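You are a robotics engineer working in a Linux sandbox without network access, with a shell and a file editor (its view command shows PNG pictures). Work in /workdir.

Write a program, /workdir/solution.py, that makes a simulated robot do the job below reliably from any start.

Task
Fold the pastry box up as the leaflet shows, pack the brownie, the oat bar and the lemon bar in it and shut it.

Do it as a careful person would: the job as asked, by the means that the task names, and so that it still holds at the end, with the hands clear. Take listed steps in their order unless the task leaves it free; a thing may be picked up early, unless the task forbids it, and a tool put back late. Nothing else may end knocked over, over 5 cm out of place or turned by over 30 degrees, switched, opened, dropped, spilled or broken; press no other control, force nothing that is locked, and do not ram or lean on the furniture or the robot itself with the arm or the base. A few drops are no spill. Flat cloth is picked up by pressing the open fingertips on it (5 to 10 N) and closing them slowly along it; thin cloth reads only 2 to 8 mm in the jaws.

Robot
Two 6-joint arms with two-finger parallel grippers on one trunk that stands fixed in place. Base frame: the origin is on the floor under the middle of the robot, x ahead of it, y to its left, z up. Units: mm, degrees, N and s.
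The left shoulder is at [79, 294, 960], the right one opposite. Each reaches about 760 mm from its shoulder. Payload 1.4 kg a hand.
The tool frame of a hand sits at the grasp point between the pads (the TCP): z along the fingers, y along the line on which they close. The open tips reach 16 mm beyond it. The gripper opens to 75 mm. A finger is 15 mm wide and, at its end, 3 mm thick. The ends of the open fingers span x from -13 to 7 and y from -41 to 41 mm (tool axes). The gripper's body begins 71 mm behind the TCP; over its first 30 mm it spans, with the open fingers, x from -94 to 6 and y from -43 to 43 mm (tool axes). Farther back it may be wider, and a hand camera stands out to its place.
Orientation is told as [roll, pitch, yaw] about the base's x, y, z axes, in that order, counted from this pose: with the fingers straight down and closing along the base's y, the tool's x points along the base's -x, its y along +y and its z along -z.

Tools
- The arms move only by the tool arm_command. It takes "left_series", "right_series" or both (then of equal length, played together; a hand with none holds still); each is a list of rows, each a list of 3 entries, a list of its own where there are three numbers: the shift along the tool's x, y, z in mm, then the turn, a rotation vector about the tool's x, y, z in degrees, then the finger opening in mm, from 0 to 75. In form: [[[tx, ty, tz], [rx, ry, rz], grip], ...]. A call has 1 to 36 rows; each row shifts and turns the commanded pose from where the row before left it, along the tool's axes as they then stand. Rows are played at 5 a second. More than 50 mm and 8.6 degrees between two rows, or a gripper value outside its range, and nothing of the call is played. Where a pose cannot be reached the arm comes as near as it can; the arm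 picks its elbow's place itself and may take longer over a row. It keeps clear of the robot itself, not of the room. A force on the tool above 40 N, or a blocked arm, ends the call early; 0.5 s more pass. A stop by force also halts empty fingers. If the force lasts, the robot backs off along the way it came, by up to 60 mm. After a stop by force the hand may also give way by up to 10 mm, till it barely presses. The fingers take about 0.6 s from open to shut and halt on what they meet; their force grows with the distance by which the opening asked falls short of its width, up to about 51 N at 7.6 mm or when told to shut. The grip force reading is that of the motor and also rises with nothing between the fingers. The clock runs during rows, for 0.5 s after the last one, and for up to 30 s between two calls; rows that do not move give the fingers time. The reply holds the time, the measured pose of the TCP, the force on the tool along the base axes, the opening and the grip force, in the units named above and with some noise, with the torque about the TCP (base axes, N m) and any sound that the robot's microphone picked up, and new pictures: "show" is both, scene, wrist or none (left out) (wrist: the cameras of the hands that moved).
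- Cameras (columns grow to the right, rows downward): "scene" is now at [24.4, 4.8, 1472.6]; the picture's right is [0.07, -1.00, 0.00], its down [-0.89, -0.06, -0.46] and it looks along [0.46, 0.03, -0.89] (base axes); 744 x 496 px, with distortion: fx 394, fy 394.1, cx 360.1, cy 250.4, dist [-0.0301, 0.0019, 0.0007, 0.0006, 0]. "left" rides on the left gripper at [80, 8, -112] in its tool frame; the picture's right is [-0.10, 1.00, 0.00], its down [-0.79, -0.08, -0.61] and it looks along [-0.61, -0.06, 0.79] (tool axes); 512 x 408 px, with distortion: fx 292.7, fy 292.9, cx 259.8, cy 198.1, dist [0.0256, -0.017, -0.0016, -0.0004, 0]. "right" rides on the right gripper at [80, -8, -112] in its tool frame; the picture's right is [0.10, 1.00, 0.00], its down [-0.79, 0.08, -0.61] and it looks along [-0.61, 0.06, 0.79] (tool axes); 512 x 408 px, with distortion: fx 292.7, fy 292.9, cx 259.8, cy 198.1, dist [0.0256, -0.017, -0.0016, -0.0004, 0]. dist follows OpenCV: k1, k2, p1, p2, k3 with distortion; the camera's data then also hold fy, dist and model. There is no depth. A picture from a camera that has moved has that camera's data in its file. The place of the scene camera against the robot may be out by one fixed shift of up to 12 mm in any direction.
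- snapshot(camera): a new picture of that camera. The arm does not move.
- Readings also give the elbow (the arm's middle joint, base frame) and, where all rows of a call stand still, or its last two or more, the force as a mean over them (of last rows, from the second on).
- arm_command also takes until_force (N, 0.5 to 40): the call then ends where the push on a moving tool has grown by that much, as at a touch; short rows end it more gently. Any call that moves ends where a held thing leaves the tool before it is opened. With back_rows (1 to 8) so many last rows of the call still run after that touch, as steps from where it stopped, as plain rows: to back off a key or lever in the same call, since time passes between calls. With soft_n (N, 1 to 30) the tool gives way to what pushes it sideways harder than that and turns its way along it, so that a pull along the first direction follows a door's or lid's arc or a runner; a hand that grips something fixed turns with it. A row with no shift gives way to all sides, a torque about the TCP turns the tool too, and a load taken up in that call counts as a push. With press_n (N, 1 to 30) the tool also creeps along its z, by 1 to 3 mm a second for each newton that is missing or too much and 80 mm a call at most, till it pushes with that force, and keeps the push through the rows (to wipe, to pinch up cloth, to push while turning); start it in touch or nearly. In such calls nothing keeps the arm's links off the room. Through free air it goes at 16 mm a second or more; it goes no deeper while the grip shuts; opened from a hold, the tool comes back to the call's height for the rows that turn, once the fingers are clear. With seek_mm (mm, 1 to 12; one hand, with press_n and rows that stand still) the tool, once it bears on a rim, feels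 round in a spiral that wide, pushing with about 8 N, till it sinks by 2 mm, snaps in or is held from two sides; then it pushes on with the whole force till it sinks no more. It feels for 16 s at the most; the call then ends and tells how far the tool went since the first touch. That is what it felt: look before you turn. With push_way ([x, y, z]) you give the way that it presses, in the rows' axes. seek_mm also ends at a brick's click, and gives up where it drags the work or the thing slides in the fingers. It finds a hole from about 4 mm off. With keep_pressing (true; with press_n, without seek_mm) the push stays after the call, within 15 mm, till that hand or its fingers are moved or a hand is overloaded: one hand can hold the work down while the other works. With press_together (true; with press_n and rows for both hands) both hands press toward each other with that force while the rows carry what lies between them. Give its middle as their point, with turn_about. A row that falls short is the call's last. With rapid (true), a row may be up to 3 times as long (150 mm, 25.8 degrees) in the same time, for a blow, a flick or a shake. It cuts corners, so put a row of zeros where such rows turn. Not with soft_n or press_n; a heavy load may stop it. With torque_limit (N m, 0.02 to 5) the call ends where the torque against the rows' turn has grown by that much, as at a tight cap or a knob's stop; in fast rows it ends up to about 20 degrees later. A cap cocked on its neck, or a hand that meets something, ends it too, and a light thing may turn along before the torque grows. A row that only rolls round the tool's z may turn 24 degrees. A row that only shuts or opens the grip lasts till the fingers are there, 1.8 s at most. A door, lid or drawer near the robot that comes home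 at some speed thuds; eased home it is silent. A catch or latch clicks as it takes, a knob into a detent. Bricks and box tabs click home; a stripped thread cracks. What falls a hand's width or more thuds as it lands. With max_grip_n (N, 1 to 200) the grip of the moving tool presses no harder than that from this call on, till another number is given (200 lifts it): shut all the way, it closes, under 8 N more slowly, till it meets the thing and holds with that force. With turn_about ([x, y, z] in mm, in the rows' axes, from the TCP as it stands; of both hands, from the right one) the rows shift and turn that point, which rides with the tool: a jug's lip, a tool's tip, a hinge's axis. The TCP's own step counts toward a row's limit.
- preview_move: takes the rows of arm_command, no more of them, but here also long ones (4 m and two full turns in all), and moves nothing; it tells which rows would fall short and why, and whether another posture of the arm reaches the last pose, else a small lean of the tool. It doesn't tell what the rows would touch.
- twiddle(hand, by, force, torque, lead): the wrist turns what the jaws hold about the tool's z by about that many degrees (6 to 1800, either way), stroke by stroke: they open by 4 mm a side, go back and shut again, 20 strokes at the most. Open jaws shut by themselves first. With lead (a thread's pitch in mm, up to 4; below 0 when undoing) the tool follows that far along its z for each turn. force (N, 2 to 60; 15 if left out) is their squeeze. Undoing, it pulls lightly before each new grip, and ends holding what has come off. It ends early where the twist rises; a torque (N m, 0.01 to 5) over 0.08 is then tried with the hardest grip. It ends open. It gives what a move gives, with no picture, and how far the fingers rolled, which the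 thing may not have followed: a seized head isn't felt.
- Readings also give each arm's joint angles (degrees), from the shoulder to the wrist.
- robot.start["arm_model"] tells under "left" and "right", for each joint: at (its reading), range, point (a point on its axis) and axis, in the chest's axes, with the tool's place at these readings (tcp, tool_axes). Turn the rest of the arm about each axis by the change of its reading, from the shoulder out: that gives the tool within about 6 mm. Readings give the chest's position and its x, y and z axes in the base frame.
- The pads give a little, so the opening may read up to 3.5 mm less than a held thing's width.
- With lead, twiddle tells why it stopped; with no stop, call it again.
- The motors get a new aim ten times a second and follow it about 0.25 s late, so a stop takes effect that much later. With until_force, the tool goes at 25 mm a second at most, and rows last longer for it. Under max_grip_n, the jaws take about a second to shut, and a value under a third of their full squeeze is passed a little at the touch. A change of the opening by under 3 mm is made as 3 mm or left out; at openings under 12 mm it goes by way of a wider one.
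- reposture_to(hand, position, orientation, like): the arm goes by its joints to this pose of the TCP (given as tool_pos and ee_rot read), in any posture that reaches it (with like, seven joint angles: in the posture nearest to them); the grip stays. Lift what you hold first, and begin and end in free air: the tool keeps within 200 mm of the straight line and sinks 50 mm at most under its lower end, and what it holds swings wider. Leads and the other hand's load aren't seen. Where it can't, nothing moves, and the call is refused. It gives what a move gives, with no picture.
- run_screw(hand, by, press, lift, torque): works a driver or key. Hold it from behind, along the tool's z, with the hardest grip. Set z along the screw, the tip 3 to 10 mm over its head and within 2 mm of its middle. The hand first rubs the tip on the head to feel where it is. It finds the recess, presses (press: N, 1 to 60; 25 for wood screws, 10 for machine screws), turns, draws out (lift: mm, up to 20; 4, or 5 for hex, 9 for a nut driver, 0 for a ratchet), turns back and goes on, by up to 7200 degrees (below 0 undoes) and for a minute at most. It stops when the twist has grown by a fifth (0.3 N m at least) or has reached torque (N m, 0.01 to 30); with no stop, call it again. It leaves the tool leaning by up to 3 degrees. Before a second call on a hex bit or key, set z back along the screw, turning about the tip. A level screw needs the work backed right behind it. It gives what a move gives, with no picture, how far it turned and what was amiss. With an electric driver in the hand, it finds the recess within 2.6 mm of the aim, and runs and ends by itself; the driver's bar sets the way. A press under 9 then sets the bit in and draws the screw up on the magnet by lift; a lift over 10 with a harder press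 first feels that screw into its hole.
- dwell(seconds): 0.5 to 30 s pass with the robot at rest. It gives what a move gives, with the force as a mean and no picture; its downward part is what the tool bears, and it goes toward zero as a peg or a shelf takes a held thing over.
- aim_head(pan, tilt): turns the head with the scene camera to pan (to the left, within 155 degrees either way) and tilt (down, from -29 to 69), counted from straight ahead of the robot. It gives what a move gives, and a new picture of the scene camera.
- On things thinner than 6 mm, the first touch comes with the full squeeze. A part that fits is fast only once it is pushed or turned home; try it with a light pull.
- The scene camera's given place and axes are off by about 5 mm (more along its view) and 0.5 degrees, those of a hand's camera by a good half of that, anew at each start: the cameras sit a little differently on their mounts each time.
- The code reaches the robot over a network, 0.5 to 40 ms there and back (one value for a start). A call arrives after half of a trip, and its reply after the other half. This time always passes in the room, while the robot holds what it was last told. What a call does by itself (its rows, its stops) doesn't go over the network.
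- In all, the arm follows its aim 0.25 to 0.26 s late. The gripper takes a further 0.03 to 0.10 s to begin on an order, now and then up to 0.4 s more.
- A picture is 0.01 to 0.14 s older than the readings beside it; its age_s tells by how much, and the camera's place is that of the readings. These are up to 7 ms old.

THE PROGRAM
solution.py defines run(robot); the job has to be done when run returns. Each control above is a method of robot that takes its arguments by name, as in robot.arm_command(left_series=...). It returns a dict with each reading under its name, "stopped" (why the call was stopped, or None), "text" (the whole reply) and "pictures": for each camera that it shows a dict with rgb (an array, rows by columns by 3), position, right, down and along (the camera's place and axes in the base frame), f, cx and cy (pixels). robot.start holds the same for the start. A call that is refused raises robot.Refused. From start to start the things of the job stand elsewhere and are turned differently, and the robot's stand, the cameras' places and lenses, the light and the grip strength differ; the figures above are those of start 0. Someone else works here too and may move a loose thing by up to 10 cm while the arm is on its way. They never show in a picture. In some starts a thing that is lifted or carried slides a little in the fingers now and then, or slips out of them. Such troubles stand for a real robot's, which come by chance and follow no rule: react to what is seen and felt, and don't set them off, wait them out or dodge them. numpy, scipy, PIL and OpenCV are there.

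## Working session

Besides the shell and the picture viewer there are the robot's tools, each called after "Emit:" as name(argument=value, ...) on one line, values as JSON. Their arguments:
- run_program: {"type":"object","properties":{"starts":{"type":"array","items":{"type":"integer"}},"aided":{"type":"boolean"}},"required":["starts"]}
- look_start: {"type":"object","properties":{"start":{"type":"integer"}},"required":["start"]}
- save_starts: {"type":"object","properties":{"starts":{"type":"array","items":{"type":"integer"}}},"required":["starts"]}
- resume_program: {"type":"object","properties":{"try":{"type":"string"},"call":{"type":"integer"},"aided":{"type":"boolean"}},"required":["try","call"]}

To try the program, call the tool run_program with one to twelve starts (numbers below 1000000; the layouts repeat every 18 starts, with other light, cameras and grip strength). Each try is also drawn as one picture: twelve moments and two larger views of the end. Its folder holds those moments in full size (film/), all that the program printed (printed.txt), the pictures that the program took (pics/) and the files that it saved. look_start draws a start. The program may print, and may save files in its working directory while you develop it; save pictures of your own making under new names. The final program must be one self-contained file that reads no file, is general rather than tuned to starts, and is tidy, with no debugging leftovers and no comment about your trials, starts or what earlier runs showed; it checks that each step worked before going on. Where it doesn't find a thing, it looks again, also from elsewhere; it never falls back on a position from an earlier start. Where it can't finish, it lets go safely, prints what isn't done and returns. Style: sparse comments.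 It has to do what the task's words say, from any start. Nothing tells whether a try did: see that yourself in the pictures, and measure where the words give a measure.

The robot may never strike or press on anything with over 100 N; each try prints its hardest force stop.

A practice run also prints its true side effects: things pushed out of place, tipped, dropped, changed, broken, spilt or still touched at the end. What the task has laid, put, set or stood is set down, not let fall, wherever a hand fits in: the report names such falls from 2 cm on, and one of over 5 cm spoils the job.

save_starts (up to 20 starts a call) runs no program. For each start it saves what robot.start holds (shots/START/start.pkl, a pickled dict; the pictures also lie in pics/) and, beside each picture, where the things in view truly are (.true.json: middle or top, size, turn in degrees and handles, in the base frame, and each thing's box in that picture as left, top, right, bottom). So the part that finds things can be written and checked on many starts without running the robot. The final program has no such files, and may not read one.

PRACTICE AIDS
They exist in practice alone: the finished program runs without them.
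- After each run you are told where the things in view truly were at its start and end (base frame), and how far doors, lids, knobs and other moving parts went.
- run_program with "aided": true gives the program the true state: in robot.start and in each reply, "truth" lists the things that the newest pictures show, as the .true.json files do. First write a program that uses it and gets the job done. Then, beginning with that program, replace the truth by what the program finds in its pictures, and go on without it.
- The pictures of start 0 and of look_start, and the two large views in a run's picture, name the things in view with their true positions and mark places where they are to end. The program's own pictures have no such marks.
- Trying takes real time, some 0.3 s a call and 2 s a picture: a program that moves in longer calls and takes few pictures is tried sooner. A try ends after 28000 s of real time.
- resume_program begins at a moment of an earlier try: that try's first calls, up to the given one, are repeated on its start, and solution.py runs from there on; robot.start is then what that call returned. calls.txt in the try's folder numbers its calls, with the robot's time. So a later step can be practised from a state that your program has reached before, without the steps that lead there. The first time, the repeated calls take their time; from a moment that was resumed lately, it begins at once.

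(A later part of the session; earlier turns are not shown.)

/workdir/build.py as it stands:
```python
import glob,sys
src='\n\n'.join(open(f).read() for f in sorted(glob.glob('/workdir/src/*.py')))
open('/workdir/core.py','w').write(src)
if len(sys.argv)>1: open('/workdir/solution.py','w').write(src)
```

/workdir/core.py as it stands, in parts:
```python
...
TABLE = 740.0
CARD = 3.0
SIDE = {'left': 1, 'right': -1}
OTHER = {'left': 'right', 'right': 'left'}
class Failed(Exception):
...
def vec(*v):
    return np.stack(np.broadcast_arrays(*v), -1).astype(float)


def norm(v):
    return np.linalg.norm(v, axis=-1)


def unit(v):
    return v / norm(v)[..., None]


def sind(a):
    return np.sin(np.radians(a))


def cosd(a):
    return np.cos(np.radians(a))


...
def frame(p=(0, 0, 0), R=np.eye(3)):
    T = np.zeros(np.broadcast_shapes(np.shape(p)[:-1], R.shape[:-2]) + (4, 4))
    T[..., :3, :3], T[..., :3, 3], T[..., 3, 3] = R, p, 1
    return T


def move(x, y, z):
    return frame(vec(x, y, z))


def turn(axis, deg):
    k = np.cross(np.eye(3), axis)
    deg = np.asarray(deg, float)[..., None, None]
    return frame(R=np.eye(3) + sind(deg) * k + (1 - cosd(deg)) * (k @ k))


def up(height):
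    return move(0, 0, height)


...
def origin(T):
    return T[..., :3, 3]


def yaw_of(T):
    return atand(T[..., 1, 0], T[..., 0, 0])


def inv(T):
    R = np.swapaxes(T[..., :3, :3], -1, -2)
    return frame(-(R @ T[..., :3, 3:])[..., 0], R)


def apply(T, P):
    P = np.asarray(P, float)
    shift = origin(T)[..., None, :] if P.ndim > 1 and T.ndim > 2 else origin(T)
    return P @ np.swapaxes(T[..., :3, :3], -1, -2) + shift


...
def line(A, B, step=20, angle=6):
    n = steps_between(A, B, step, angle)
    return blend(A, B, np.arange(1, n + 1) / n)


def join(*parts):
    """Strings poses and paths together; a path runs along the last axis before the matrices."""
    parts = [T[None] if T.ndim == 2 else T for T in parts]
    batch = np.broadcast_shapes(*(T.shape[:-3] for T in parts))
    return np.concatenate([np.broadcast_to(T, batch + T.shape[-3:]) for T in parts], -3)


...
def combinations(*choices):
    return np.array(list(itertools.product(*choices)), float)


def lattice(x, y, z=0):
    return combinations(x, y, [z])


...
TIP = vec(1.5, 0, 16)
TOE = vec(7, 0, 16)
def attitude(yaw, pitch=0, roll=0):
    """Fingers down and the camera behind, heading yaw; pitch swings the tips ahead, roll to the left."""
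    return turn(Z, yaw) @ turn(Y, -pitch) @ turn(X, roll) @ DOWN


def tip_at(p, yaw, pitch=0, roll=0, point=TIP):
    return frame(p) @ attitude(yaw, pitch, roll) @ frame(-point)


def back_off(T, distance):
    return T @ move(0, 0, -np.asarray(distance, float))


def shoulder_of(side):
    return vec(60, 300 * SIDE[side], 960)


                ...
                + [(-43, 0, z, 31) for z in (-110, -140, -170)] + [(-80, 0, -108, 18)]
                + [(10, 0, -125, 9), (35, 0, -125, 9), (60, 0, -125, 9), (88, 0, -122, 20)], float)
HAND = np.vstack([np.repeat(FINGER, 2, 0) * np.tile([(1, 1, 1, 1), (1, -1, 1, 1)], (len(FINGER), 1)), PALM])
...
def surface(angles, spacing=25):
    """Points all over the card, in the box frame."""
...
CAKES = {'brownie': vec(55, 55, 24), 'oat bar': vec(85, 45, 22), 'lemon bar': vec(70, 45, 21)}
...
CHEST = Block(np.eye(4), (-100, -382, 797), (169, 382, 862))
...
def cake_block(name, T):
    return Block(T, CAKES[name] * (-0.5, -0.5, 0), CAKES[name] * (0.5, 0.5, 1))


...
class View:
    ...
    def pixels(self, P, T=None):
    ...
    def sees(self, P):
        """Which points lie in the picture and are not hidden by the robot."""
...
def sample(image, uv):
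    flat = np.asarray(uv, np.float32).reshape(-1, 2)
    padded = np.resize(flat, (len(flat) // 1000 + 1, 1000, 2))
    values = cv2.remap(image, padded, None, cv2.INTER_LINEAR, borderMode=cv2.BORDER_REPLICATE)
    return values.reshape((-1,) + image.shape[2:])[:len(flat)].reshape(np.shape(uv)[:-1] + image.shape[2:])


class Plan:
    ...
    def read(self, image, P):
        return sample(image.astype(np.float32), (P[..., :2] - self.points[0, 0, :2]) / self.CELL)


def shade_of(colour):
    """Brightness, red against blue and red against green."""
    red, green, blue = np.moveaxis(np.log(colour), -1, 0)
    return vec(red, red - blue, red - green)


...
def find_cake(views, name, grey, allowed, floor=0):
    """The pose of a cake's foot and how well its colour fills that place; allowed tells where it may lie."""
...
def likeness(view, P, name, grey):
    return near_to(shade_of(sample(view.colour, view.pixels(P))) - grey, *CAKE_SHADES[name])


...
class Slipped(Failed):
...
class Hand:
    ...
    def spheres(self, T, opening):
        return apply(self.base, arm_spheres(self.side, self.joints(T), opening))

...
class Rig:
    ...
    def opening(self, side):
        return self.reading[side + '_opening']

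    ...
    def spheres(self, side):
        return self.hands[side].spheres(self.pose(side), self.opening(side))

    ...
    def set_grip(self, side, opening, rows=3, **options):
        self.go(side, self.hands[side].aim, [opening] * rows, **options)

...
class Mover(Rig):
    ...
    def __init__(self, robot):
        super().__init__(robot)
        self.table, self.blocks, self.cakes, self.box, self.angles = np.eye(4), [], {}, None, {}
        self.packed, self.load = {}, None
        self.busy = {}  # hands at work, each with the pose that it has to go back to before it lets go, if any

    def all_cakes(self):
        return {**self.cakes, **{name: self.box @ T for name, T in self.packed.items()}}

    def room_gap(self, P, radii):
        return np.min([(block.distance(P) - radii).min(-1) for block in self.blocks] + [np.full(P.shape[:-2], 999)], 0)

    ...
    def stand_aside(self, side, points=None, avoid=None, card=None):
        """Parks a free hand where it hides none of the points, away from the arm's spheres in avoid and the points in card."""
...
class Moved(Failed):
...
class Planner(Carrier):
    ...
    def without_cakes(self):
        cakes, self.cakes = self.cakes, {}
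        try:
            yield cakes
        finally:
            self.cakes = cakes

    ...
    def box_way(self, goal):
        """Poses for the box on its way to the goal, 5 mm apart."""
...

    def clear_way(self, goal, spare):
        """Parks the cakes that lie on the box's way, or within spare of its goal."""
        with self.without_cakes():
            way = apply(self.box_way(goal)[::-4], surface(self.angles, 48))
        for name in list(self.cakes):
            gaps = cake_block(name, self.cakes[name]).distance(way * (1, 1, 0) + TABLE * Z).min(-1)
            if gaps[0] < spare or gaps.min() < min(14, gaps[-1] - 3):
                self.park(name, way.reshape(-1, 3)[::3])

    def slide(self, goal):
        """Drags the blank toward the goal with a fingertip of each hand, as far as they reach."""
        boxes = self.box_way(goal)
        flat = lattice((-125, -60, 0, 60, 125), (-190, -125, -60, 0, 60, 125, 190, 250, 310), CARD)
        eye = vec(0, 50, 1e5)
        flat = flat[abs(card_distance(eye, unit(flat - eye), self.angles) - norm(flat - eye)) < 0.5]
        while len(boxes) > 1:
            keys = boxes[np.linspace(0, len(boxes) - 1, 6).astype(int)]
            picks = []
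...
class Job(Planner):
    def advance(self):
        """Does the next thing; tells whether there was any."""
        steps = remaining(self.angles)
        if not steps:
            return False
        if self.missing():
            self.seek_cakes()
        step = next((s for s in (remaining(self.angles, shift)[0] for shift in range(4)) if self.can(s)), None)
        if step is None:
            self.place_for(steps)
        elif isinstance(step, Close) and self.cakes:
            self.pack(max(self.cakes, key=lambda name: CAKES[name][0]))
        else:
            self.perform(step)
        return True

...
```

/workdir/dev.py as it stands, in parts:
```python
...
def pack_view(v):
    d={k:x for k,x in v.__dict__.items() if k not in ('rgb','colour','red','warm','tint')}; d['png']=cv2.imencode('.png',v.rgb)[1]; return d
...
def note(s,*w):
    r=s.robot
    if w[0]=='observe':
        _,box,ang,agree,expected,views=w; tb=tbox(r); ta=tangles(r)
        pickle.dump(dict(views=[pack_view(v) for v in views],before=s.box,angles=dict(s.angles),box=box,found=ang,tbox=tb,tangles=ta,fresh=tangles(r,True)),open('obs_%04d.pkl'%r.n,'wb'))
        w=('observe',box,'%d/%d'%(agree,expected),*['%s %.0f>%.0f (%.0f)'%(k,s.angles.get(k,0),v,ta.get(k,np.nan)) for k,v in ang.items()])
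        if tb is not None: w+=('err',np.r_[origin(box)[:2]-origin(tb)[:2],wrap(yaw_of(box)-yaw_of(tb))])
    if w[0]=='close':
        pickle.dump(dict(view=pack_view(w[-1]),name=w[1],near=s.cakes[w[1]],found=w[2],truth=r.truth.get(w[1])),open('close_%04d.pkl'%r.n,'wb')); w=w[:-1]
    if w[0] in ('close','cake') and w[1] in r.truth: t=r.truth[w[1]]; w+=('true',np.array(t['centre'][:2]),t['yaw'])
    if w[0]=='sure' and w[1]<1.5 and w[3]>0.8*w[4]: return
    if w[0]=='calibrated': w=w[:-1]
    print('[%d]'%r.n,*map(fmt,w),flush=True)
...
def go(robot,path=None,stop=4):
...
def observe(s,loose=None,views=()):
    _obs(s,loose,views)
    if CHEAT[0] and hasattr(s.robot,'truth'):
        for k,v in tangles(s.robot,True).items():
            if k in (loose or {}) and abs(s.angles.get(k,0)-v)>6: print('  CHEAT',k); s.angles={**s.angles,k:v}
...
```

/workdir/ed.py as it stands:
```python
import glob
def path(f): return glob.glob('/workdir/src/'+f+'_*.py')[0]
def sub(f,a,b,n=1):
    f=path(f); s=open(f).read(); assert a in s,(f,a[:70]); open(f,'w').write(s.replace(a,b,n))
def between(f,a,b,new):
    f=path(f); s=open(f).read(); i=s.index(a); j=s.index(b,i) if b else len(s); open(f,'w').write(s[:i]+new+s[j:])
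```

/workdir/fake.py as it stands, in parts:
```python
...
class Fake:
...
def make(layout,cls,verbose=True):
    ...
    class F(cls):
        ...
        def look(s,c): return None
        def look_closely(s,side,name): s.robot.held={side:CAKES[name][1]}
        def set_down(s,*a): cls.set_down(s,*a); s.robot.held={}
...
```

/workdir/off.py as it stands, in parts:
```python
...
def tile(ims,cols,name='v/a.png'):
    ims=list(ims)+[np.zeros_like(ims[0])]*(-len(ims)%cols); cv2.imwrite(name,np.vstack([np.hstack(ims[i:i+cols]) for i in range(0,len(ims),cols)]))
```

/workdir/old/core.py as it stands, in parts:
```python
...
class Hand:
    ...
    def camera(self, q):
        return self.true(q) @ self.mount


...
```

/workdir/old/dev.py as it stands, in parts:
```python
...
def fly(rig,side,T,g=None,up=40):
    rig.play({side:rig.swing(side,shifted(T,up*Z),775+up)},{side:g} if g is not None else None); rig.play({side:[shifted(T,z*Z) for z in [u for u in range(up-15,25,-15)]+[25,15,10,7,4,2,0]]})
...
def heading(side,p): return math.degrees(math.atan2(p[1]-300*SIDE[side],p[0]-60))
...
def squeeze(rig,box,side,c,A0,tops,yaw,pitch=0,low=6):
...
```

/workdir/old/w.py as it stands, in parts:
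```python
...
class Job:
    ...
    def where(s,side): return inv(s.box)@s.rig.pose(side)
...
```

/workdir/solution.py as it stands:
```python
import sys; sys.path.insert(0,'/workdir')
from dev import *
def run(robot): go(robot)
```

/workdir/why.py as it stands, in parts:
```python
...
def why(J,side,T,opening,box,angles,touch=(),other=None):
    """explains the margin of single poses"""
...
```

```bash
cd /workdir && cat > src/h_cakes.py <<'EOF'
# ---------------------------------------------------------------- moving the cakes

def grasps(name, rough):
    """Poses of a hand that holds a cake, in the cake's frame, and their costs.

    Pitch adds to the reach; rough grasps add more by taking the cake at its near end or askew.
    """
    length, width, _ = CAKES[name]
    yaws = range(0, 360, 90 if length == width else 180)
    yaw, pitch = combinations(yaws, (0, 12, 24, 33, 41)).T
    poses, cost = turn(Z, yaw) @ tip_at(vec(0.35 * pitch - 11, 0, 4.5), 0, pitch, point=TOE), pitch / 8
    if not rough:
        return poses, cost
    yaw, pitch, skew = combinations(yaws, (33, 44, 50, 55), np.linspace(-1, 1, 5) * (18 if length == width else 28)).T
    s, c = sind(abs(skew)), cosd(skew)
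    x = 16 + (width * s - length * c) / 2
    y = np.sign(skew) * (width / c + 2 * x * s / c - length * s - width * c) / 4
    more = turn(Z, yaw - skew) @ tip_at(vec(x, y, np.interp(pitch, (50, 55), (5, 9))), 0, pitch, point=TOE)
    return join(poses, more), np.r_[cost, 12 + pitch / 8 + abs(skew) / 3]


def cake_points(name, T):
    return apply(T, combinations((-0.5, -0.17, 0.17, 0.5), (-0.5, 0, 0.5), (0.3, 1)) * CAKES[name])


def slots(name):
    """Places for a cake in the tray, clear of the lid's wings and flap, and their costs: corners are best."""
    x, y, yaw = combinations(np.linspace(-1, 1, 13), np.linspace(-1, 1, 13), (0, 90, 180, 270)).T
    play = (76, 74) - np.where(yaw[:, None] % 180 == 0, CAKES[name][:2], CAKES[name][1::-1]) / 2
    return move(x * play[:, 0], 6 + y * play[:, 1], CARD) @ turn(Z, yaw), ((1 - abs(vec(x, y))) * play).sum(1) / 3


class Carrier(Surveyor):
    """Moves cakes out of the way and into the box."""

    def cake_room(self, name, T):
        """How far a cake at T keeps from the standing card and the other cakes."""
        card = surface(self.angles, 16)
        points = [apply(self.box, card[card[:, 2] > 8]), [(0, 0, 0)]]
        points += [cake_points(other, pose) for other, pose in self.all_cakes().items() if other != name]
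        return cake_block(name, T).distance(np.vstack(points)).min(-1)

    def grasp_margins(self, side, name, T, grips, opening):
        poses = up(vec(0, 25, 65 if T[0, 2, 3] > TABLE + 1 else 35)) @ (T[:, None] @ grips)[:, :, None]
        return np.minimum(self.margin(side, poses, opening, self.box, self.angles, [name]).min(-1), 15)

    def best_move(self, name, targets, cost):
        """The hand and the grasp for taking a cake to one of the targets, and that target."""
        grips, effort = grasps(name, rough=len(targets) and targets[0, 2, 3] < TABLE + 1)
        room = np.minimum(1.5 * self.cake_room(name, targets) - 6, 15)
        best = np.argsort(cost - 1.5 * room + 1000 * (room <= 0))[:min(1200, (room > 0).sum())]
        targets, cost, room = targets[best], cost[best], room[best]
        moves = []
        for side in SIDE:
            pick = self.grasp_margins(side, name, self.cakes[name][None], grips, 75)[0]
            for i in np.argsort(effort - pick + 1000 * (pick <= 0))[:min(8, (pick > 0).sum(), len(targets))]:
                margin = np.minimum(self.grasp_margins(side, name, targets, grips[i:i + 1], CAKES[name][1] + 12)[:, 0], room)
                score = np.where(margin > 0, 1.5 * margin + pick[i] - cost - effort[i], -np.inf)
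                moves.append((score.max(), side, grips[i], targets[score.argmax()]))
        best = max(moves, key=lambda found: found[0], default=[-np.inf])
        return best[1:] if np.isfinite(best[0]) else None

    def free_places(self, name, card):
        """Places on the table for a cake, and their distances from the blank and from the card's points."""
        u, v, yaw = combinations(range(-480, 500, 24), range(55, 420, 24), range(0, 180, 30)).T
        T = self.table @ move(u, v, 0) @ turn(Z, yaw)
        T = T[(norm(origin(T) - (150, 0, TABLE)) < 620) & (self.room_gap(origin(T)[:, None] + 20 * Z, 0) > 50)]
        gap = cake_block(name, T).distance(np.vstack([card, apply(self.box, surface(self.angles))]) * (1, 1, 0) + TABLE * Z).min(-1)
        T, gap = T[gap > 22], gap[gap > 22]
        return join(T, T @ turn(Z, 180)), np.tile(gap, 2)

    def park(self, name, card=np.zeros((0, 3))):
        """Sets a cake down where it is easy to take, clear of the card's points; one out of reach is turned instead."""
        T, gap = self.free_places(name, card)
        handy = np.max([self.grasp_margins(side, name, T[:len(T) // 2], grasps(name, False)[0][1::5], 75).max(1) for side in SIDE], 0)
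        cost = norm(origin(T) - origin(self.cakes[name])) / 25 - np.minimum(gap, 110 if len(card) else 50) / 4
        cost -= np.tile(handy.clip(-60), 2) * (0.2 if len(card) else 1)
        if not self.carry(name, T, cost):
            self.turn_cake(name)

    def pack(self, name):
        places, cost = slots(name)
        if self.carry(name, self.box @ places, cost):
            self.packed[name] = inv(self.box) @ self.cakes.pop(name)
            self.observe()
        else:
            self.park(name)

    def table_shade(self, view, centre):
        ring = centre + lattice(range(-120, 121, 8), range(-120, 121, 8))
        shades = shade_of(sample(view.colour, view.pixels(ring[view.sees(ring)])))
        shades = shades[shades[:, 0] > np.median(shades[:, 0]) - 0.7]
        return np.median(shades[shades[:, 1] <= np.percentile(shades[:, 1], 35)], 0)

    def look_closely(self, name):
        """Finds a cake anew with a hand's camera."""
        near = origin(self.cakes[name])
        swivel, pitch, distance = combinations((0, 30, -30, 60, -60), (0, 10, 20, 30, 40), (90, 130, 170)).T
        choices = []
        for side in SIDE:
            T = frame(near) @ attitude(heading(side, near) + swivel, pitch) @ frame(-TIP - distance[:, None] * vec(-0.4, 0, 0.92))
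            margin = self.margin(side, T, 75, self.box, self.angles, tips=True)
            cost = 3 * np.maximum(20 - margin, 0) + abs(swivel) / 15 + pitch / 4 + distance / 10 + norm(near - shoulder_of(side)) / 30
            choices.append((cost.min(), side, T[cost.argmin()]))
        _, side, T = min(choices, key=lambda choice: choice[0])
        self.stand_aside(OTHER[side], avoid=self.hands[side].spheres(T, 75))
        self.fly(side, T, 75)
        view = self.look(side)
        T, filled = find_cake([view], name, self.table_shade(view, near), lambda P: norm(P - near) < 60)
        self.note('close', name, T, origin(T) - near, filled, view)
        if filled < 0.45:
            del self.cakes[name]
            raise Moved(f'the {name} has been moved')
        self.cakes[name] = T
        self.studied[name] = T

    def come_to(self, side, name, T, opening):
        """Takes a hand to T and makes sure that the cake has stayed where it was."""
        self.stand_aside(OTHER[side], avoid=self.hands[side].spheres(T, opening))
        self.fly(side, T, opening)
        view, cake = self.look(side), self.cakes[name]
        P = apply(cake, lattice((-0.25, 0, 0.25), (-0.25, 0, 0.25), 0.6) * CAKES[name])
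        P = P[view.sees(P)]
        alike = likeness(view, P, name, self.table_shade(view, origin(cake))).mean() if len(P) > 2 else 1
        self.note('still', name, len(P), alike, view)
        if alike < 0.3:
            del self.cakes[name]
            raise Moved(f'the {name} has been moved')
        self.busy[side] = None

    def turn_cake(self, name):
        """Pushes a far cake at one end so that it turns toward the hand."""
        length, width, _ = CAKES[name]
        yaw, end, most = combinations(range(0, 360, 90 if length == width else 180), (1, -1), (30, 45, 60)).T[..., None]
        along = end * (length / 2 - 9)
        pivot = move(-(length ** 2 + width ** 2) / 13 / along, 0, 0)
        cakes = self.cakes[name] @ turn(Z, yaw) @ pivot @ turn(Z, end * (np.linspace(0, 1, 16) * (most + 12) - 12)) @ inv(pivot)
        tips = origin(cakes @ move(along, -width / 2 - 2, 0))
        room = np.minimum(self.cake_room(name, cakes[:, -1]), self.room_gap(cake_points(name, cakes[:, -1]), 0))
        grips, effort = grasps(name, True)
        then = np.max([(self.grasp_margins(side, name, cakes[:, -1], grips, 75) - effort / 2).max(1) for side in SIDE], 0)
        choices = []
        for side, swivel, pitch in itertools.product(SIDE, (0, 20, -20), (48, 55)):
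            way = heading(side, tips[:, :1]) + swivel
            paths = tip_at(tips + 13 * Z, way, pitch)
            margin = self.margin(side, join(up(30) @ paths[:, :1], paths), 0, self.box, self.angles, [name]).min(1)
            facing = cosd(yaw_of(cakes) + 90 - way)[:, 3:].min(1)
            score = np.min([margin, 2 * room, 50 * (facing - 0.3)], 0).clip(None, 10)
            score = np.where(score > 0, score + then - most[:, 0] / 10, -np.inf)
            choices.append((score.max(), side, paths[score.argmax()], cakes[score.argmax(), -1]))
        score, side, path, cake = max(choices, key=lambda choice: choice[0])
        if not np.isfinite(score):
            raise Failed(f'cannot reach the {name}')
        self.note('turn', name, side, self.cakes[name], cake, score)
        self.come_to(side, name, up(30) @ path[0], 0)
        self.go(side, join(up(vec(20, 12, 6, 2)) @ path[0], path, path[-1]))
        self.cakes[name] = cake
        self.go(side, up(vec(0, 2, 10, 20, 35)) @ back_off(path[-1], vec(4, 10, 14, 16, 16)))
        del self.busy[side]

    def carry(self, name, targets, cost):
        """Takes a cake to the best of the targets; tells whether it could reach one."""
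        if self.studied.get(name) is not self.cakes[name]:
            self.look_closely(name)
        found = self.best_move(name, targets, cost)
        if found is None:
            return False
        side, grip, target = found
        T = self.cakes[name] @ grip
        self.note('carry', name, side, self.cakes[name], target, apply(grip, TOE), np.degrees(np.arccos(-grip[2, 2])))
        self.stand_aside(OTHER[side], avoid=self.hands[side].spheres(line(T, up(60) @ target @ grip, 60, 30), 75))
        self.come_to(side, name, up(35) @ T, 75)
        self.go(side, up(vec(30, 24, 18, 13, 8, 4, 1, 0)) @ T)
        self.go(side, T, [0] * 12, max_grip_n=4)
        self.note('gripped', self.opening(side), self.squeeze(side))
        self.load = side, name, grip
        if not self.holds_cake():
            raise Failed(f'missed the {name}')
        self.go(side, up(vec(3, 8, 14, 18)) @ T, carrying=True)
        self.set_down(target)
        return True

    def set_down(self, target):
        side, name, grip = self.load
        lift = 70 if target[2, 3] > TABLE + 1 else 18
        self.fly(side, up(lift) @ target @ grip)
        self.go(side, up(np.r_[np.arange(lift, 8, -8), 5, 2, 0, -1, -1]) @ target @ grip, carrying=True)
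        self.note('lowered', self.opening(side))
        if not self.holds_cake():
            raise Slipped(f'lost the {name}')
        self.set_grip(side, self.opening(side) + 12, 4)
        self.cakes[name], self.load = target, None
        self.go(side, up(np.linspace(4, max(lift, 35), 6)) @ target @ grip)
        del self.busy[side]

    def holds_cake(self):
        side, name, _ = self.load
        return self.opening(side) > CAKES[name][1] - 8

    def load_margin(self, T):
        """How much room the carried cake has with the hand at T."""
        _, name, grip = self.load
        cake = T @ inv(grip)
        P = cake_points(name, cake)
        return 2 * np.min([self.cake_room(name, cake), self.room_gap(P, 0), CHEST.distance(P).min(-1), P[..., 2].min(-1) - TABLE - 11], 0)
EOF
cat > e1.py <<'EOF'
from ed import *
sub('b','(88, 0, -122, 20)]','(87, 8, -121, 15), (87, -8, -121, 15)]')
sub('f','self.packed, self.load = {}, None','self.packed, self.studied, self.load = {}, {}, None')
s=open('fake.py').read()
s=s.replace("def look_closely(s,side,name): s.robot.held={side:CAKES[name][1]}","def look_closely(s,name): pass\n        def come_to(s,side,name,T,o): s.stand_aside(OTHER[side],avoid=s.hands[side].spheres(T,o)); s.fly(side,T,o); s.busy[side]=None; s.robot.held={side:CAKES[name][1]} if o else {}")
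open('fake.py','w').write(s)
s=open('dev.py').read()
s=s.replace("    if w[0] in ('close','cake')","    if w[0]=='still': pickle.dump(dict(view=pack_view(w[-1]),name=w[1],near=s.cakes[w[1]]),open('still_%04d.pkl'%r.n,'wb')); w=w[:-1]\n    if w[0] in ('close','cake')")
open('dev.py','w').write(s)
EOF
python3 e1.py; python3 build.py; cat > t8.py <<'EOF'
from fake import *
from why import *
for lay in range(18):
    J=make(lay,Job); out=[]
    if lay in (3,4,9,10,16,17,8,14,1): J.blocks=J.blocks[:0]
    for n,T in J.cakes.items():
        g,c=grasps(n,True); m={s:J.grasp_margins(s,n,T[None],g,75)[0] for s in SIDE}; M=np.maximum(*m.values())
        if (M[c<10]>0).any(): out.append(n[0]+' ok'); continue
        best=max(SIDE,key=lambda s:m[s].max()); out.append('%s %s rough %s%d/%d'%(n[0],origin(T)[:2].round(),best[0],m[best].max(),(M>0).sum()))
        if m[best].max()<4:
            out[-1]+=' '+why(J,best,T@g[m[best].argmax()],75,J.box,{},[n])
            try: J.turn_cake(n); T=J.cakes[n]; out[-1]+=' then %d'%max(J.grasp_margins(s,n,T[None],g,75).max() for s in SIDE)
            except Failed as e: out[-1]+=' '+str(e)
    print(lay,'; '.join(out))
EOF
python3 t8.py
```

```text
0 b ok; o ok; l [603.  98.] rough l15/8
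1 b ok; o ok; l ok
2 b ok; o ok; l ok
3 b ok; o [650. 108.] rough l15/10; l ok
  turn lemon bar left (698.0 66.0 0 y-113.0) (710.3 49.6 0 y-173.0) 3.0
4 b ok; o [585.  28.] rough l15/13; l [698.  66.] rough r-151/0 q2=2:-89 then 12
5 b ok; o ok; l [626.  72.] rough r15/4
6 b ok; o ok; l ok
7 b ok; o ok; l [ 653. -423.] rough r10/3
8 b ok; o ok; l ok
  turn lemon bar left (681.0 84.0 0 y59.0) (690.9 66.1 0 y179.0) 10.2
9 b ok; o ok; l [681.  84.] rough r-131/0 q2=9:-69 oat bar#35:14 then 15
10 b ok; o ok; l [646.  17.] rough l15/14
  turn lemon bar left (715.0 154.0 0 y72.0) (723.9 148.2 0 y-138.0) 0.1
11 b ok; o [645. -12.] rough l15/8; l [715. 154.] rough l-205/0 q2=-15:-142 then 12
  turn lemon bar left (710.0 -9.0 0 y127.0) (719.8 -5.0 0 y-83.0) -196.4
12 b ok; o ok; l [710.  -9.] rough l-83/0 q2=25:-21 table#36:12 then -183
  turn brownie right (712.0 -9.0 0 y-95.0) (716.5 3.2 0 y-35.0) -22.2
13 b [712.  -9.] rough r-109/0 q2=16:-47 oat bar#35:-34 table#35:12 then -12; o ok; l [ 611. -128.] rough r15/6
14 b ok; o [ 675. -110.] rough r15/13; l ok
15 b ok; o ok; l ok
16 b ok; o ok; l [674. -67.] rough r15/7
17 b ok; o ok; l [673. -78.] rough r15/10
```

```bash
cd /workdir && cat > e1.py <<'EOF'
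from ed import *
sub('h','''    yaw, pitch, skew = combinations(yaws, (33, 44, 50, 55), np.linspace(-1, 1, 5) * (18 if length == width else 28)).T
    s, c = sind(abs(skew)), cosd(skew)
    x = 16 + (width * s - length * c) / 2
''','''    yaw, pitch, skew = combinations(yaws, (33, 44, 50, 55), np.linspace(-1, 1, 5) * (18 if length == width else 28)).T
    s, c = sind(abs(skew)), cosd(skew)
    x = np.interp(pitch, (44, 55), (18, 10)) + (width * s - length * c) / 2
''')
sub('h','(1, -1), (30, 45, 60)).T','(1, -1), (30, 45, 60, 80)).T')
sub('h','(most + 12) - 12))','(most + 18) - 18))')
sub('h','''[:, 3:].min(1)
            score = np.min([margin, 2 * room, 50 * (facing - 0.3)], 0).clip(None, 10)''','''[:, 3:].min(1)
            score = np.min([margin, 2 * room, 12 * (facing + 0.6)], 0).clip(None, 10)''')
sub('h','''        if not self.carry(name, T, cost):
            self.turn_cake(name)
''','''        if self.carry(name, T, cost):
            return
        centre = origin(self.cakes[name])
        lanes = np.vstack([centre + np.arange(60, 230, 20)[:, None] * unit((shoulder_of(side) - centre) * (1, 1, 0)) for side in SIDE])
        for other, pose in self.cakes.items():
            if other != name and cake_block(other, pose).distance(lanes).min() < 18:
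                return self.park(other, np.vstack([card, lanes]))
        self.turn_cake(name)
''')
sub('h','''    def pack(self, name):
''','''    def nearest_first(self):
        return sorted(self.cakes, key=lambda name: norm(origin(self.cakes[name])[:2]))

    def pack(self, name):
''')
sub('i','for name in list(self.cakes):\n            gaps','for name in self.nearest_first():\n            gaps')
sub('l','max(self.cakes, key=lambda name: CAKES[name][0])','self.nearest_first()[0]')
between('i','''    def clear_way''','''    def slide''','''    def clear_way(self, goal, spare):
        """Parks the cakes that lie on the box's way, or within spare of its goal."""
        def in_way(name):
            gaps = cake_block(name, self.cakes[name]).distance(way * (1, 1, 0) + TABLE * Z).min(-1)
            return gaps[0] < spare or gaps.min() < min(14, gaps[-1] - 3)

        with self.without_cakes():
            way = apply(self.box_way(goal)[::-4], surface(self.angles, 48))
        for _ in range(6):
            name = next(filter(in_way, self.nearest_first()), None)
            if name is None:
                return
            self.park(name, way.reshape(-1, 3)[::3])

''')
EOF
python3 e1.py; python3 build.py; python3 t8.py | grep -v "b ok; o ok; l ok" | grep -B1 then
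```

```text
  turn lemon bar left (698.0 66.0 0 y-113.0) (710.3 49.6 0 y-173.0) 6.7
4 b ok; o [585.  28.] rough l15/15; l [698.  66.] rough r-140/0 q2=6:-79 then 12
--
  turn lemon bar left (681.0 84.0 0 y59.0) (690.3 71.4 0 y-166.0) 11.4
9 b ok; o ok; l [681.  84.] rough r-121/0 q2=12:-59 oat bar#35:-17 then 15
--
  turn lemon bar left (715.0 154.0 0 y72.0) (723.9 148.2 0 y-138.0) 0.1
11 b ok; o [645. -12.] rough l15/8; l [715. 154.] rough l-205/0 q2=-15:-141 then 12
  turn lemon bar left (710.0 -9.0 0 y127.0) (719.8 -5.0 0 y-83.0) -183.0
12 b ok; o ok; l [710.  -9.] rough l3/2 q2=34:6 table#35:12 then -175
  turn brownie right (712.0 -9.0 0 y-95.0) (716.5 3.2 0 y-35.0) -0.3
13 b [712.  -9.] rough l-18/0 q2=27:-16 table#35:12 then 11; o ok; l [ 611. -128.] rough r15/6
```

Emit:
run_program(starts=[15], aided=true)

```text
start 15: the program ran to its end; ended at 996 s after 453 calls; force stops 1, the hardest at 40 N; side effects: bake box front is still touched; bake box inner is still touched; bake box does not stay where it was left; picture: runs/079_start15/film.png
truly, at the start (base frame, mm): pastry box middle [379.0, -87.0, 741.0], turned 9.0 degrees; brownie middle [605.0, -350.0, 752.0], turned 143.0 degrees; pastry box inside top [378.0, -85.0, 743.0], turned 9.0 degrees; oat bar middle [507.0, -350.0, 751.0], turned 73.0 degrees; lemon bar middle [574.0, -503.0, 750.0], turned -17.0 degrees; pastry box left back ear middle [242.0, 17.0, 741.0], turned to 0.0 degrees (shut 90.0, open 0.0); pastry box back wall middle [360.0, 36.0, 741.0], turned to -0.0 degrees (shut 90.0, open 0.0); pastry box left side middle [261.0, -104.0, 741.0], turned to -0.0 degrees (shut 90.0, open 0.0); pastry box left lid wing middle [234.0, 141.0, 741.0], turned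 to 0.0 degrees (shut 90.0, open 0.0); pastry box lid middle [342.0, 154.0, 741.0], turned to 0.0 degrees (shut 90.0, open 0.0); pastry box right back ear middle [478.0, 53.0, 741.0], turned to 0.0 degrees (shut 90.0, open 0.0); pastry box inner wall middle [406.0, -270.0, 741.0], turned to -0.0 degrees (shut 90.0, open 0.0); pastry box left front ear middle [279.0, -226.0, 741.0], turned to -0.0 degrees (shut 90.0, open 0.0); pastry box right side middle [496.0, -69.0, 741.0], turned to 0.0 degrees (shut 90.0, open 0.0); pastry box wall top middle [402.0, -240.0, 741.0], turned to -0.0 degrees (shut 90.0, open 0.0); pastry box front wall middle [397.0, -209.0, 741.0], turned to -0.0 degrees (shut 90.0, open 0.0)
truly, at the end (base frame, mm): pastry box middle [434.0, -350.0, 967.0], turned -19.0 degrees; pastry box inside top [434.0, -348.0, 968.0], turned -19.0 degrees; lemon bar middle [574.0, -503.0, 750.0], turned -17.0 degrees; pastry box wall top middle [356.0, -405.0, 1022.0], turned to 33.0 degrees (shut 90.0, open 0.0); pastry box left front ear middle [332.0, -404.0, 957.0], turned to 89.9 degrees (shut 90.0, open 0.0); pastry box inner wall middle [374.0, -407.0, 1005.0], turned to 128.2 degrees (shut 90.0, open 0.0); pastry box front wall middle [372.0, -421.0, 1002.0], turned to 90.4 degrees (shut 90.0, open 0.0); pastry box right front ear middle [415.0, -432.0, 1048.0], turned to 89.9 degrees (shut 90.0, open 0.0); pastry box left side middle [358.0, -317.0, 919.0], turned to 88.2 degrees (shut 90.0, open 0.0); pastry box right side middle [479.0, -358.0, 1052.0], turned to 88.2 degrees (shut 90.0, open 0.0); pastry box left back ear middle [423.0, -238.0, 923.0], turned to 78.8 degrees (shut 90.0, open 0.0); pastry box right back ear middle [506.0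, -268.0, 1015.0], turned to 82.8 degrees (shut 90.0, open 0.0); pastry box back wall middle [495.0, -244.0, 945.0], turned to -2.6 degrees (shut 90.0, open 0.0); pastry box lid middle [556.0, -145.0, 920.0], turned to -1.3 degrees (shut 90.0, open 0.0); pastry box left lid wing middle [486.0, -118.0, 840.0], turned to 0.1 degrees (shut 90.0, open 0.0); pastry box right lid wing middle [629.0, -166.0, 997.0], turned to 1.0 degrees (shut 90.0, open 0.0)
truly, parts that move: pastry box left back ear turns from 90 (shut) to 0 (open) degrees: 0 at the start, -12.8 to 140.7 on the way, 78.8 at the end; pastry box back wall turns from 90 (shut) to 0 (open) degrees: -0 at the start, -8.7 to 4.3 on the way, -2.6 at the end; pastry box left side turns from 90 (shut) to 0 (open) degrees: -0 at the start, -0 to 140.9 on the way, 88.2 at the end; pastry box left lid wing turns from 90 (shut) to 0 (open) degrees: 0 at the start, -0.1 to 0.1 on the way, 0.1 at the end; pastry box lid turns from 90 (shut) to 0 (open) degrees: 0 at the start, -6.8 to 0.2 on the way, -1.3 at the end; pastry box right back ear turns from 90 (shut) to 0 (open) degrees: 0 at the start, -6.9 to 141.4 on the way, 82.8 at the end; pastry box inner wall turns from 90 (shut) to 0 (open) degrees: -0 at the start, -0 to 128.2 on the way, 128.2 at the end; pastry box left front ear turns from 90 (shut) to 0 (open) degrees: -0 at the start, -12.9 to 141.3 on the way, 89.9 at the end
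e tool passed its limit at 40 N (the readings are from after the stop); the commanded pose is now the measured one
[440] observe (421.2 -93.5 0 y9.4) 98/473 front 51>51 (90) top 31>31 (39) inner 70>70 (125) far front ear 83>83 (90) near front ear 83>83 (90) err [26.2 65.5 -0.6]
[441] observe (434.7 -176.7 0 y9.5) 153/429 front 51>53 (90) top 31>35 (38) inner 70>70 (125) far front ear 83>83 (90) near front ear 83>82 (90) err [ 38.7 -16.7  -0.5]
[443] observe (260.0 -116.0 0 y47.2) 0/221 front 51>55 (90) top 31>35 (35) inner 70>70 (126) far front ear 83>83 (90) near front ear 83>83 (90) err [-175.   233.    66.2]
[444] observe (260.0 -116.0 0 y47.2) 0/221 front 51>55 (90) top 31>35 (35) inner 70>70 (126) far front ear 83>83 (90) near front ear 83>83 (90) err [-174.   233.    66.2]
[444] TROUBLE lost sight of the box
[445] observe (408.8 -86.2 0 y17.2) 0/456 front 51>51 (90) top 31>31 (35) inner 70>70 (126) far front ear 83>83 (90) near front ear 83>83 (90) err [-25.2 262.8  36.2]
[446] observe (232.0 -108.0 0 y62.2) 0/232 front 51>55 (90) top 31>39 (35) inner 70>74 (126) far front ear 83>83 (90) near front ear 83>83 (90) err [-202.   241.    81.2]
[447] observe (260.0 -120.0 0 y47.2) 0/223 front 51>55 (90) top 31>31 (35) inner 70>70 (127) far front ear 83>83 (90) near front ear 83>83 (90) err [-174.   228.    66.2]
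[448] observe (232.0 -112.0 0 y62.2) 0/193 front 51>55 (90) top 31>31 (35) inner 70>74 (127) far front ear 83>83 (90) near front ear 83>83 (90) err [-202.   236.    81.2]
[448] TROUBLE lost sight of the box
[449] observe (408.8 -86.2 0 y17.2) 0/456 front 51>51 (90) top 31>31 (35) inner 70>70 (127) far front ear 83>83 (90) near front ear 83>83 (90) err [-25.2 261.8  36.2]
[450] observe (232.0 -116.0 0 y62.2) 0/191 front 51>55 (90) top 31>35 (35) inner 70>74 (127) far front ear 83>83 (90) near front ear 83>83 (90) err [-202.   233.    81.2]
[451] observe (232.0 -116.0 0 y62.2) 0/191 front 51>55 (90) top 31>35 (35) inner 70>74 (127) far front ear 83>83 (90) near front ear 83>83 (90) err [-202.   233.    81.2]
[452] observe (232.0 -112.0 0 y62.2) 0/193 front 51>55 (90) top 31>31 (34) inner 70>74 (128) far front ear 83>83 (90) near front ear 83>83 (90) err [-202.   237.    81.2]
[452] TROUBLE lost sight of the box
GAVE UP enough
final {'front': 90, 'top': 34, 'inner': 128, 'back': -3, 'lid': -1, 'flap': 0, 'near side': 88, 'near front ear': 90, 'near back ear': 79, 'near wing': 0, 'far side': 88, 'far front ear': 90, 'far back ear': 83, 'far wing': 1}
```

```bash
cd /workdir && cat > pr.sh <<'EOF'
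#!/bin/bash
# pr.sh run [from] [to]: compact log
awk -v a=${2:-0} -v b=${3:-99999} '{ if (match($0,/\[[0-9]+\]/)) n=substr($0,RSTART+1,RLENGTH-2)+0; if (n>=a && n<=b) print }' runs/$1*/printed.txt | grep -v "cake \|clamped 2\.\|turned 2\.\|left the tool" | sed -E 's/observe \([^)]*\)/obs/; s/ +/ /g' | cut -c1-190
EOF
chmod +x pr.sh; ./pr.sh 079 0 439
```

```text
[24] obs 269/388 err [ 4. 2.3 -0.4]
[24] calibrated left 8 10 0.6
[42] obs 225/346 err [ 3.9 2.4 -0.5]
[42] calibrated right 8 8 0.5
[43] Pinch far side right [30. 1. 58.] 25.0
[56] pinched 27.0 False 46.9
[60] obs 262/373 far side 8>7 (6) err [-6.1 1. -0.3]
[60] Pinch far side right [30. 1. 58.] 25.0
[79] pinched 58.0 True 50.2
[85] obs 245/352 far side 34>30 (35) err [-5.6 0.7 -0.3]
[85] Fold far side right [0. 1. 0.] 25.0
[92] squeezed 3.6
[102] obs 336/470 far side 84>85 (82) err [-3.6 1.4 0.1]
[102] place 6 15 11.2 4 (360.5 63.3 0 y44.8)
[102] slide 42 (360.5 63.3 0 y44.8) 15.0
[116] rubbed {left=7.9 right=3.0} {left=0.2 right=-0.7}
[121] obs 215/239 err [-5.3 1.8 0.3]
[121] slide 10 (360.5 63.3 0 y44.8) 15.0
[132] rubbed {left=5.9 right=4.4} {left=1.7 right=0.1}
[137] obs 216/238 err [-4.7 1. -0.4]
[150] obs 232/254 err [-4.6 0.9 -0.4]
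[150] calibrated left 13 17 0.5
[163] obs 232/254 err [-4.6 1. -0.4]
[163] calibrated right 13 13 0.7
[163] Pinch near side left [-60. 1. 58.] 12.6
[167] sure by hand 64 66
[183] pinched 47.0 False 45.2
[188] obs 300/325 near side 20>24 (21) err [-5.7 1. 0.2]
[188] Pinch near side left [-60. 1. 58.] 11.9
[191] sure by hand 55 58
[204] pinched 43.0 True 49.6
[211] obs 242/321 near side 35>30 (33) err [-3.8 1.4 0.6]
[211] Fold near side left [-60. 1. -24.] 11.2
[214] sure by hand 75 78
[219] squeezed 3.6
[229] obs 329/452 near side 84>91 (83) err [-6.1 0.4 -0.1]
 CHEAT near side
[229] Pinch inner right [20. 1. 58.] 25.0
[248] pinched 47.0 False 43.5
[253] obs 336/401 inner 20>20 (17) err [-6.6 0.4 -0.2]
[253] Pinch inner right [20. 1. 58.] 25.0
[269] pinched 47.0 True 47.3
[276] obs 322/390 inner 35>37 (36) err [-5.8 0.2 -0.1]
[276] Ear near front ear right [ 1. 0. 142. 0.] 25.0
[294] obs 406/438 near front ear 83>83 (83) err [-4.5 0.8 0. ]
[294] Ear far back ear left [ -1. 0. 142. 0.] 25.0
[311] obs 354/414 far back ear 83>83 (83) err [-5.6 0.6 -0.2]
[311] place 7 10 25.0 5 (409.6 -90.7 0 y16.1)
[311] slide 36 (409.6 -90.7 0 y16.1) 15.0
[324] rubbed {left=4.5 right=6.8} {left=0.9 right=2.3}
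[328] obs 352/370 err [-5.7 0.6 0.3]
[328] slide 7 (409.6 -90.7 0 y16.1) 15.0
[337] rubbed {left=3.5 right=5.4} {left=-4.8 right=2.2}
[342] obs 374/414 err [-6.2 0.8 0.2]
[342] Ear far front ear right [ 1. -24. 142. 14.] 25.0
[358] obs 418/458 far front ear 83>83 (84) err [-5.8 0.4 0.3]
[358] Ear near back ear left [ 1. 0. 90. 0.] 25.0
[376] obs 482/532 near back ear 50>58 (51) err [-6.5 0.6 0.2]
 CHEAT near back ear
[376] Ear near back ear left [ -1. 0. 142. 0.] 23.9
[394] obs 524/570 near back ear 83>83 (79) err [-5.6 1.1 0.1]
[394] Lift front wall right [20. 1. 0.] 25.0
[402] squeezed 6.5
[406] lifted 2.0
[414] obs 429/468 front 41>44 (47) err [-6.2 0.8 0.2]
[414] Lock inner wall right [45. 1. 22.] 25.0
[426] pressed (26, 26) 26.2 
[428] pressed (20, 6) 9.2 
[429] pressed (30, 14) 12.9 
 [430] stopped row 14 (left hand): the force on the tool passed its limit at 40 N (the readings are from after the stop); 
[431] TROUBLE stopped in row 14 (left hand): the force on the tool passed its limit at 40 N (the readings are from after the stop); the commanded pose is now the measured one
```

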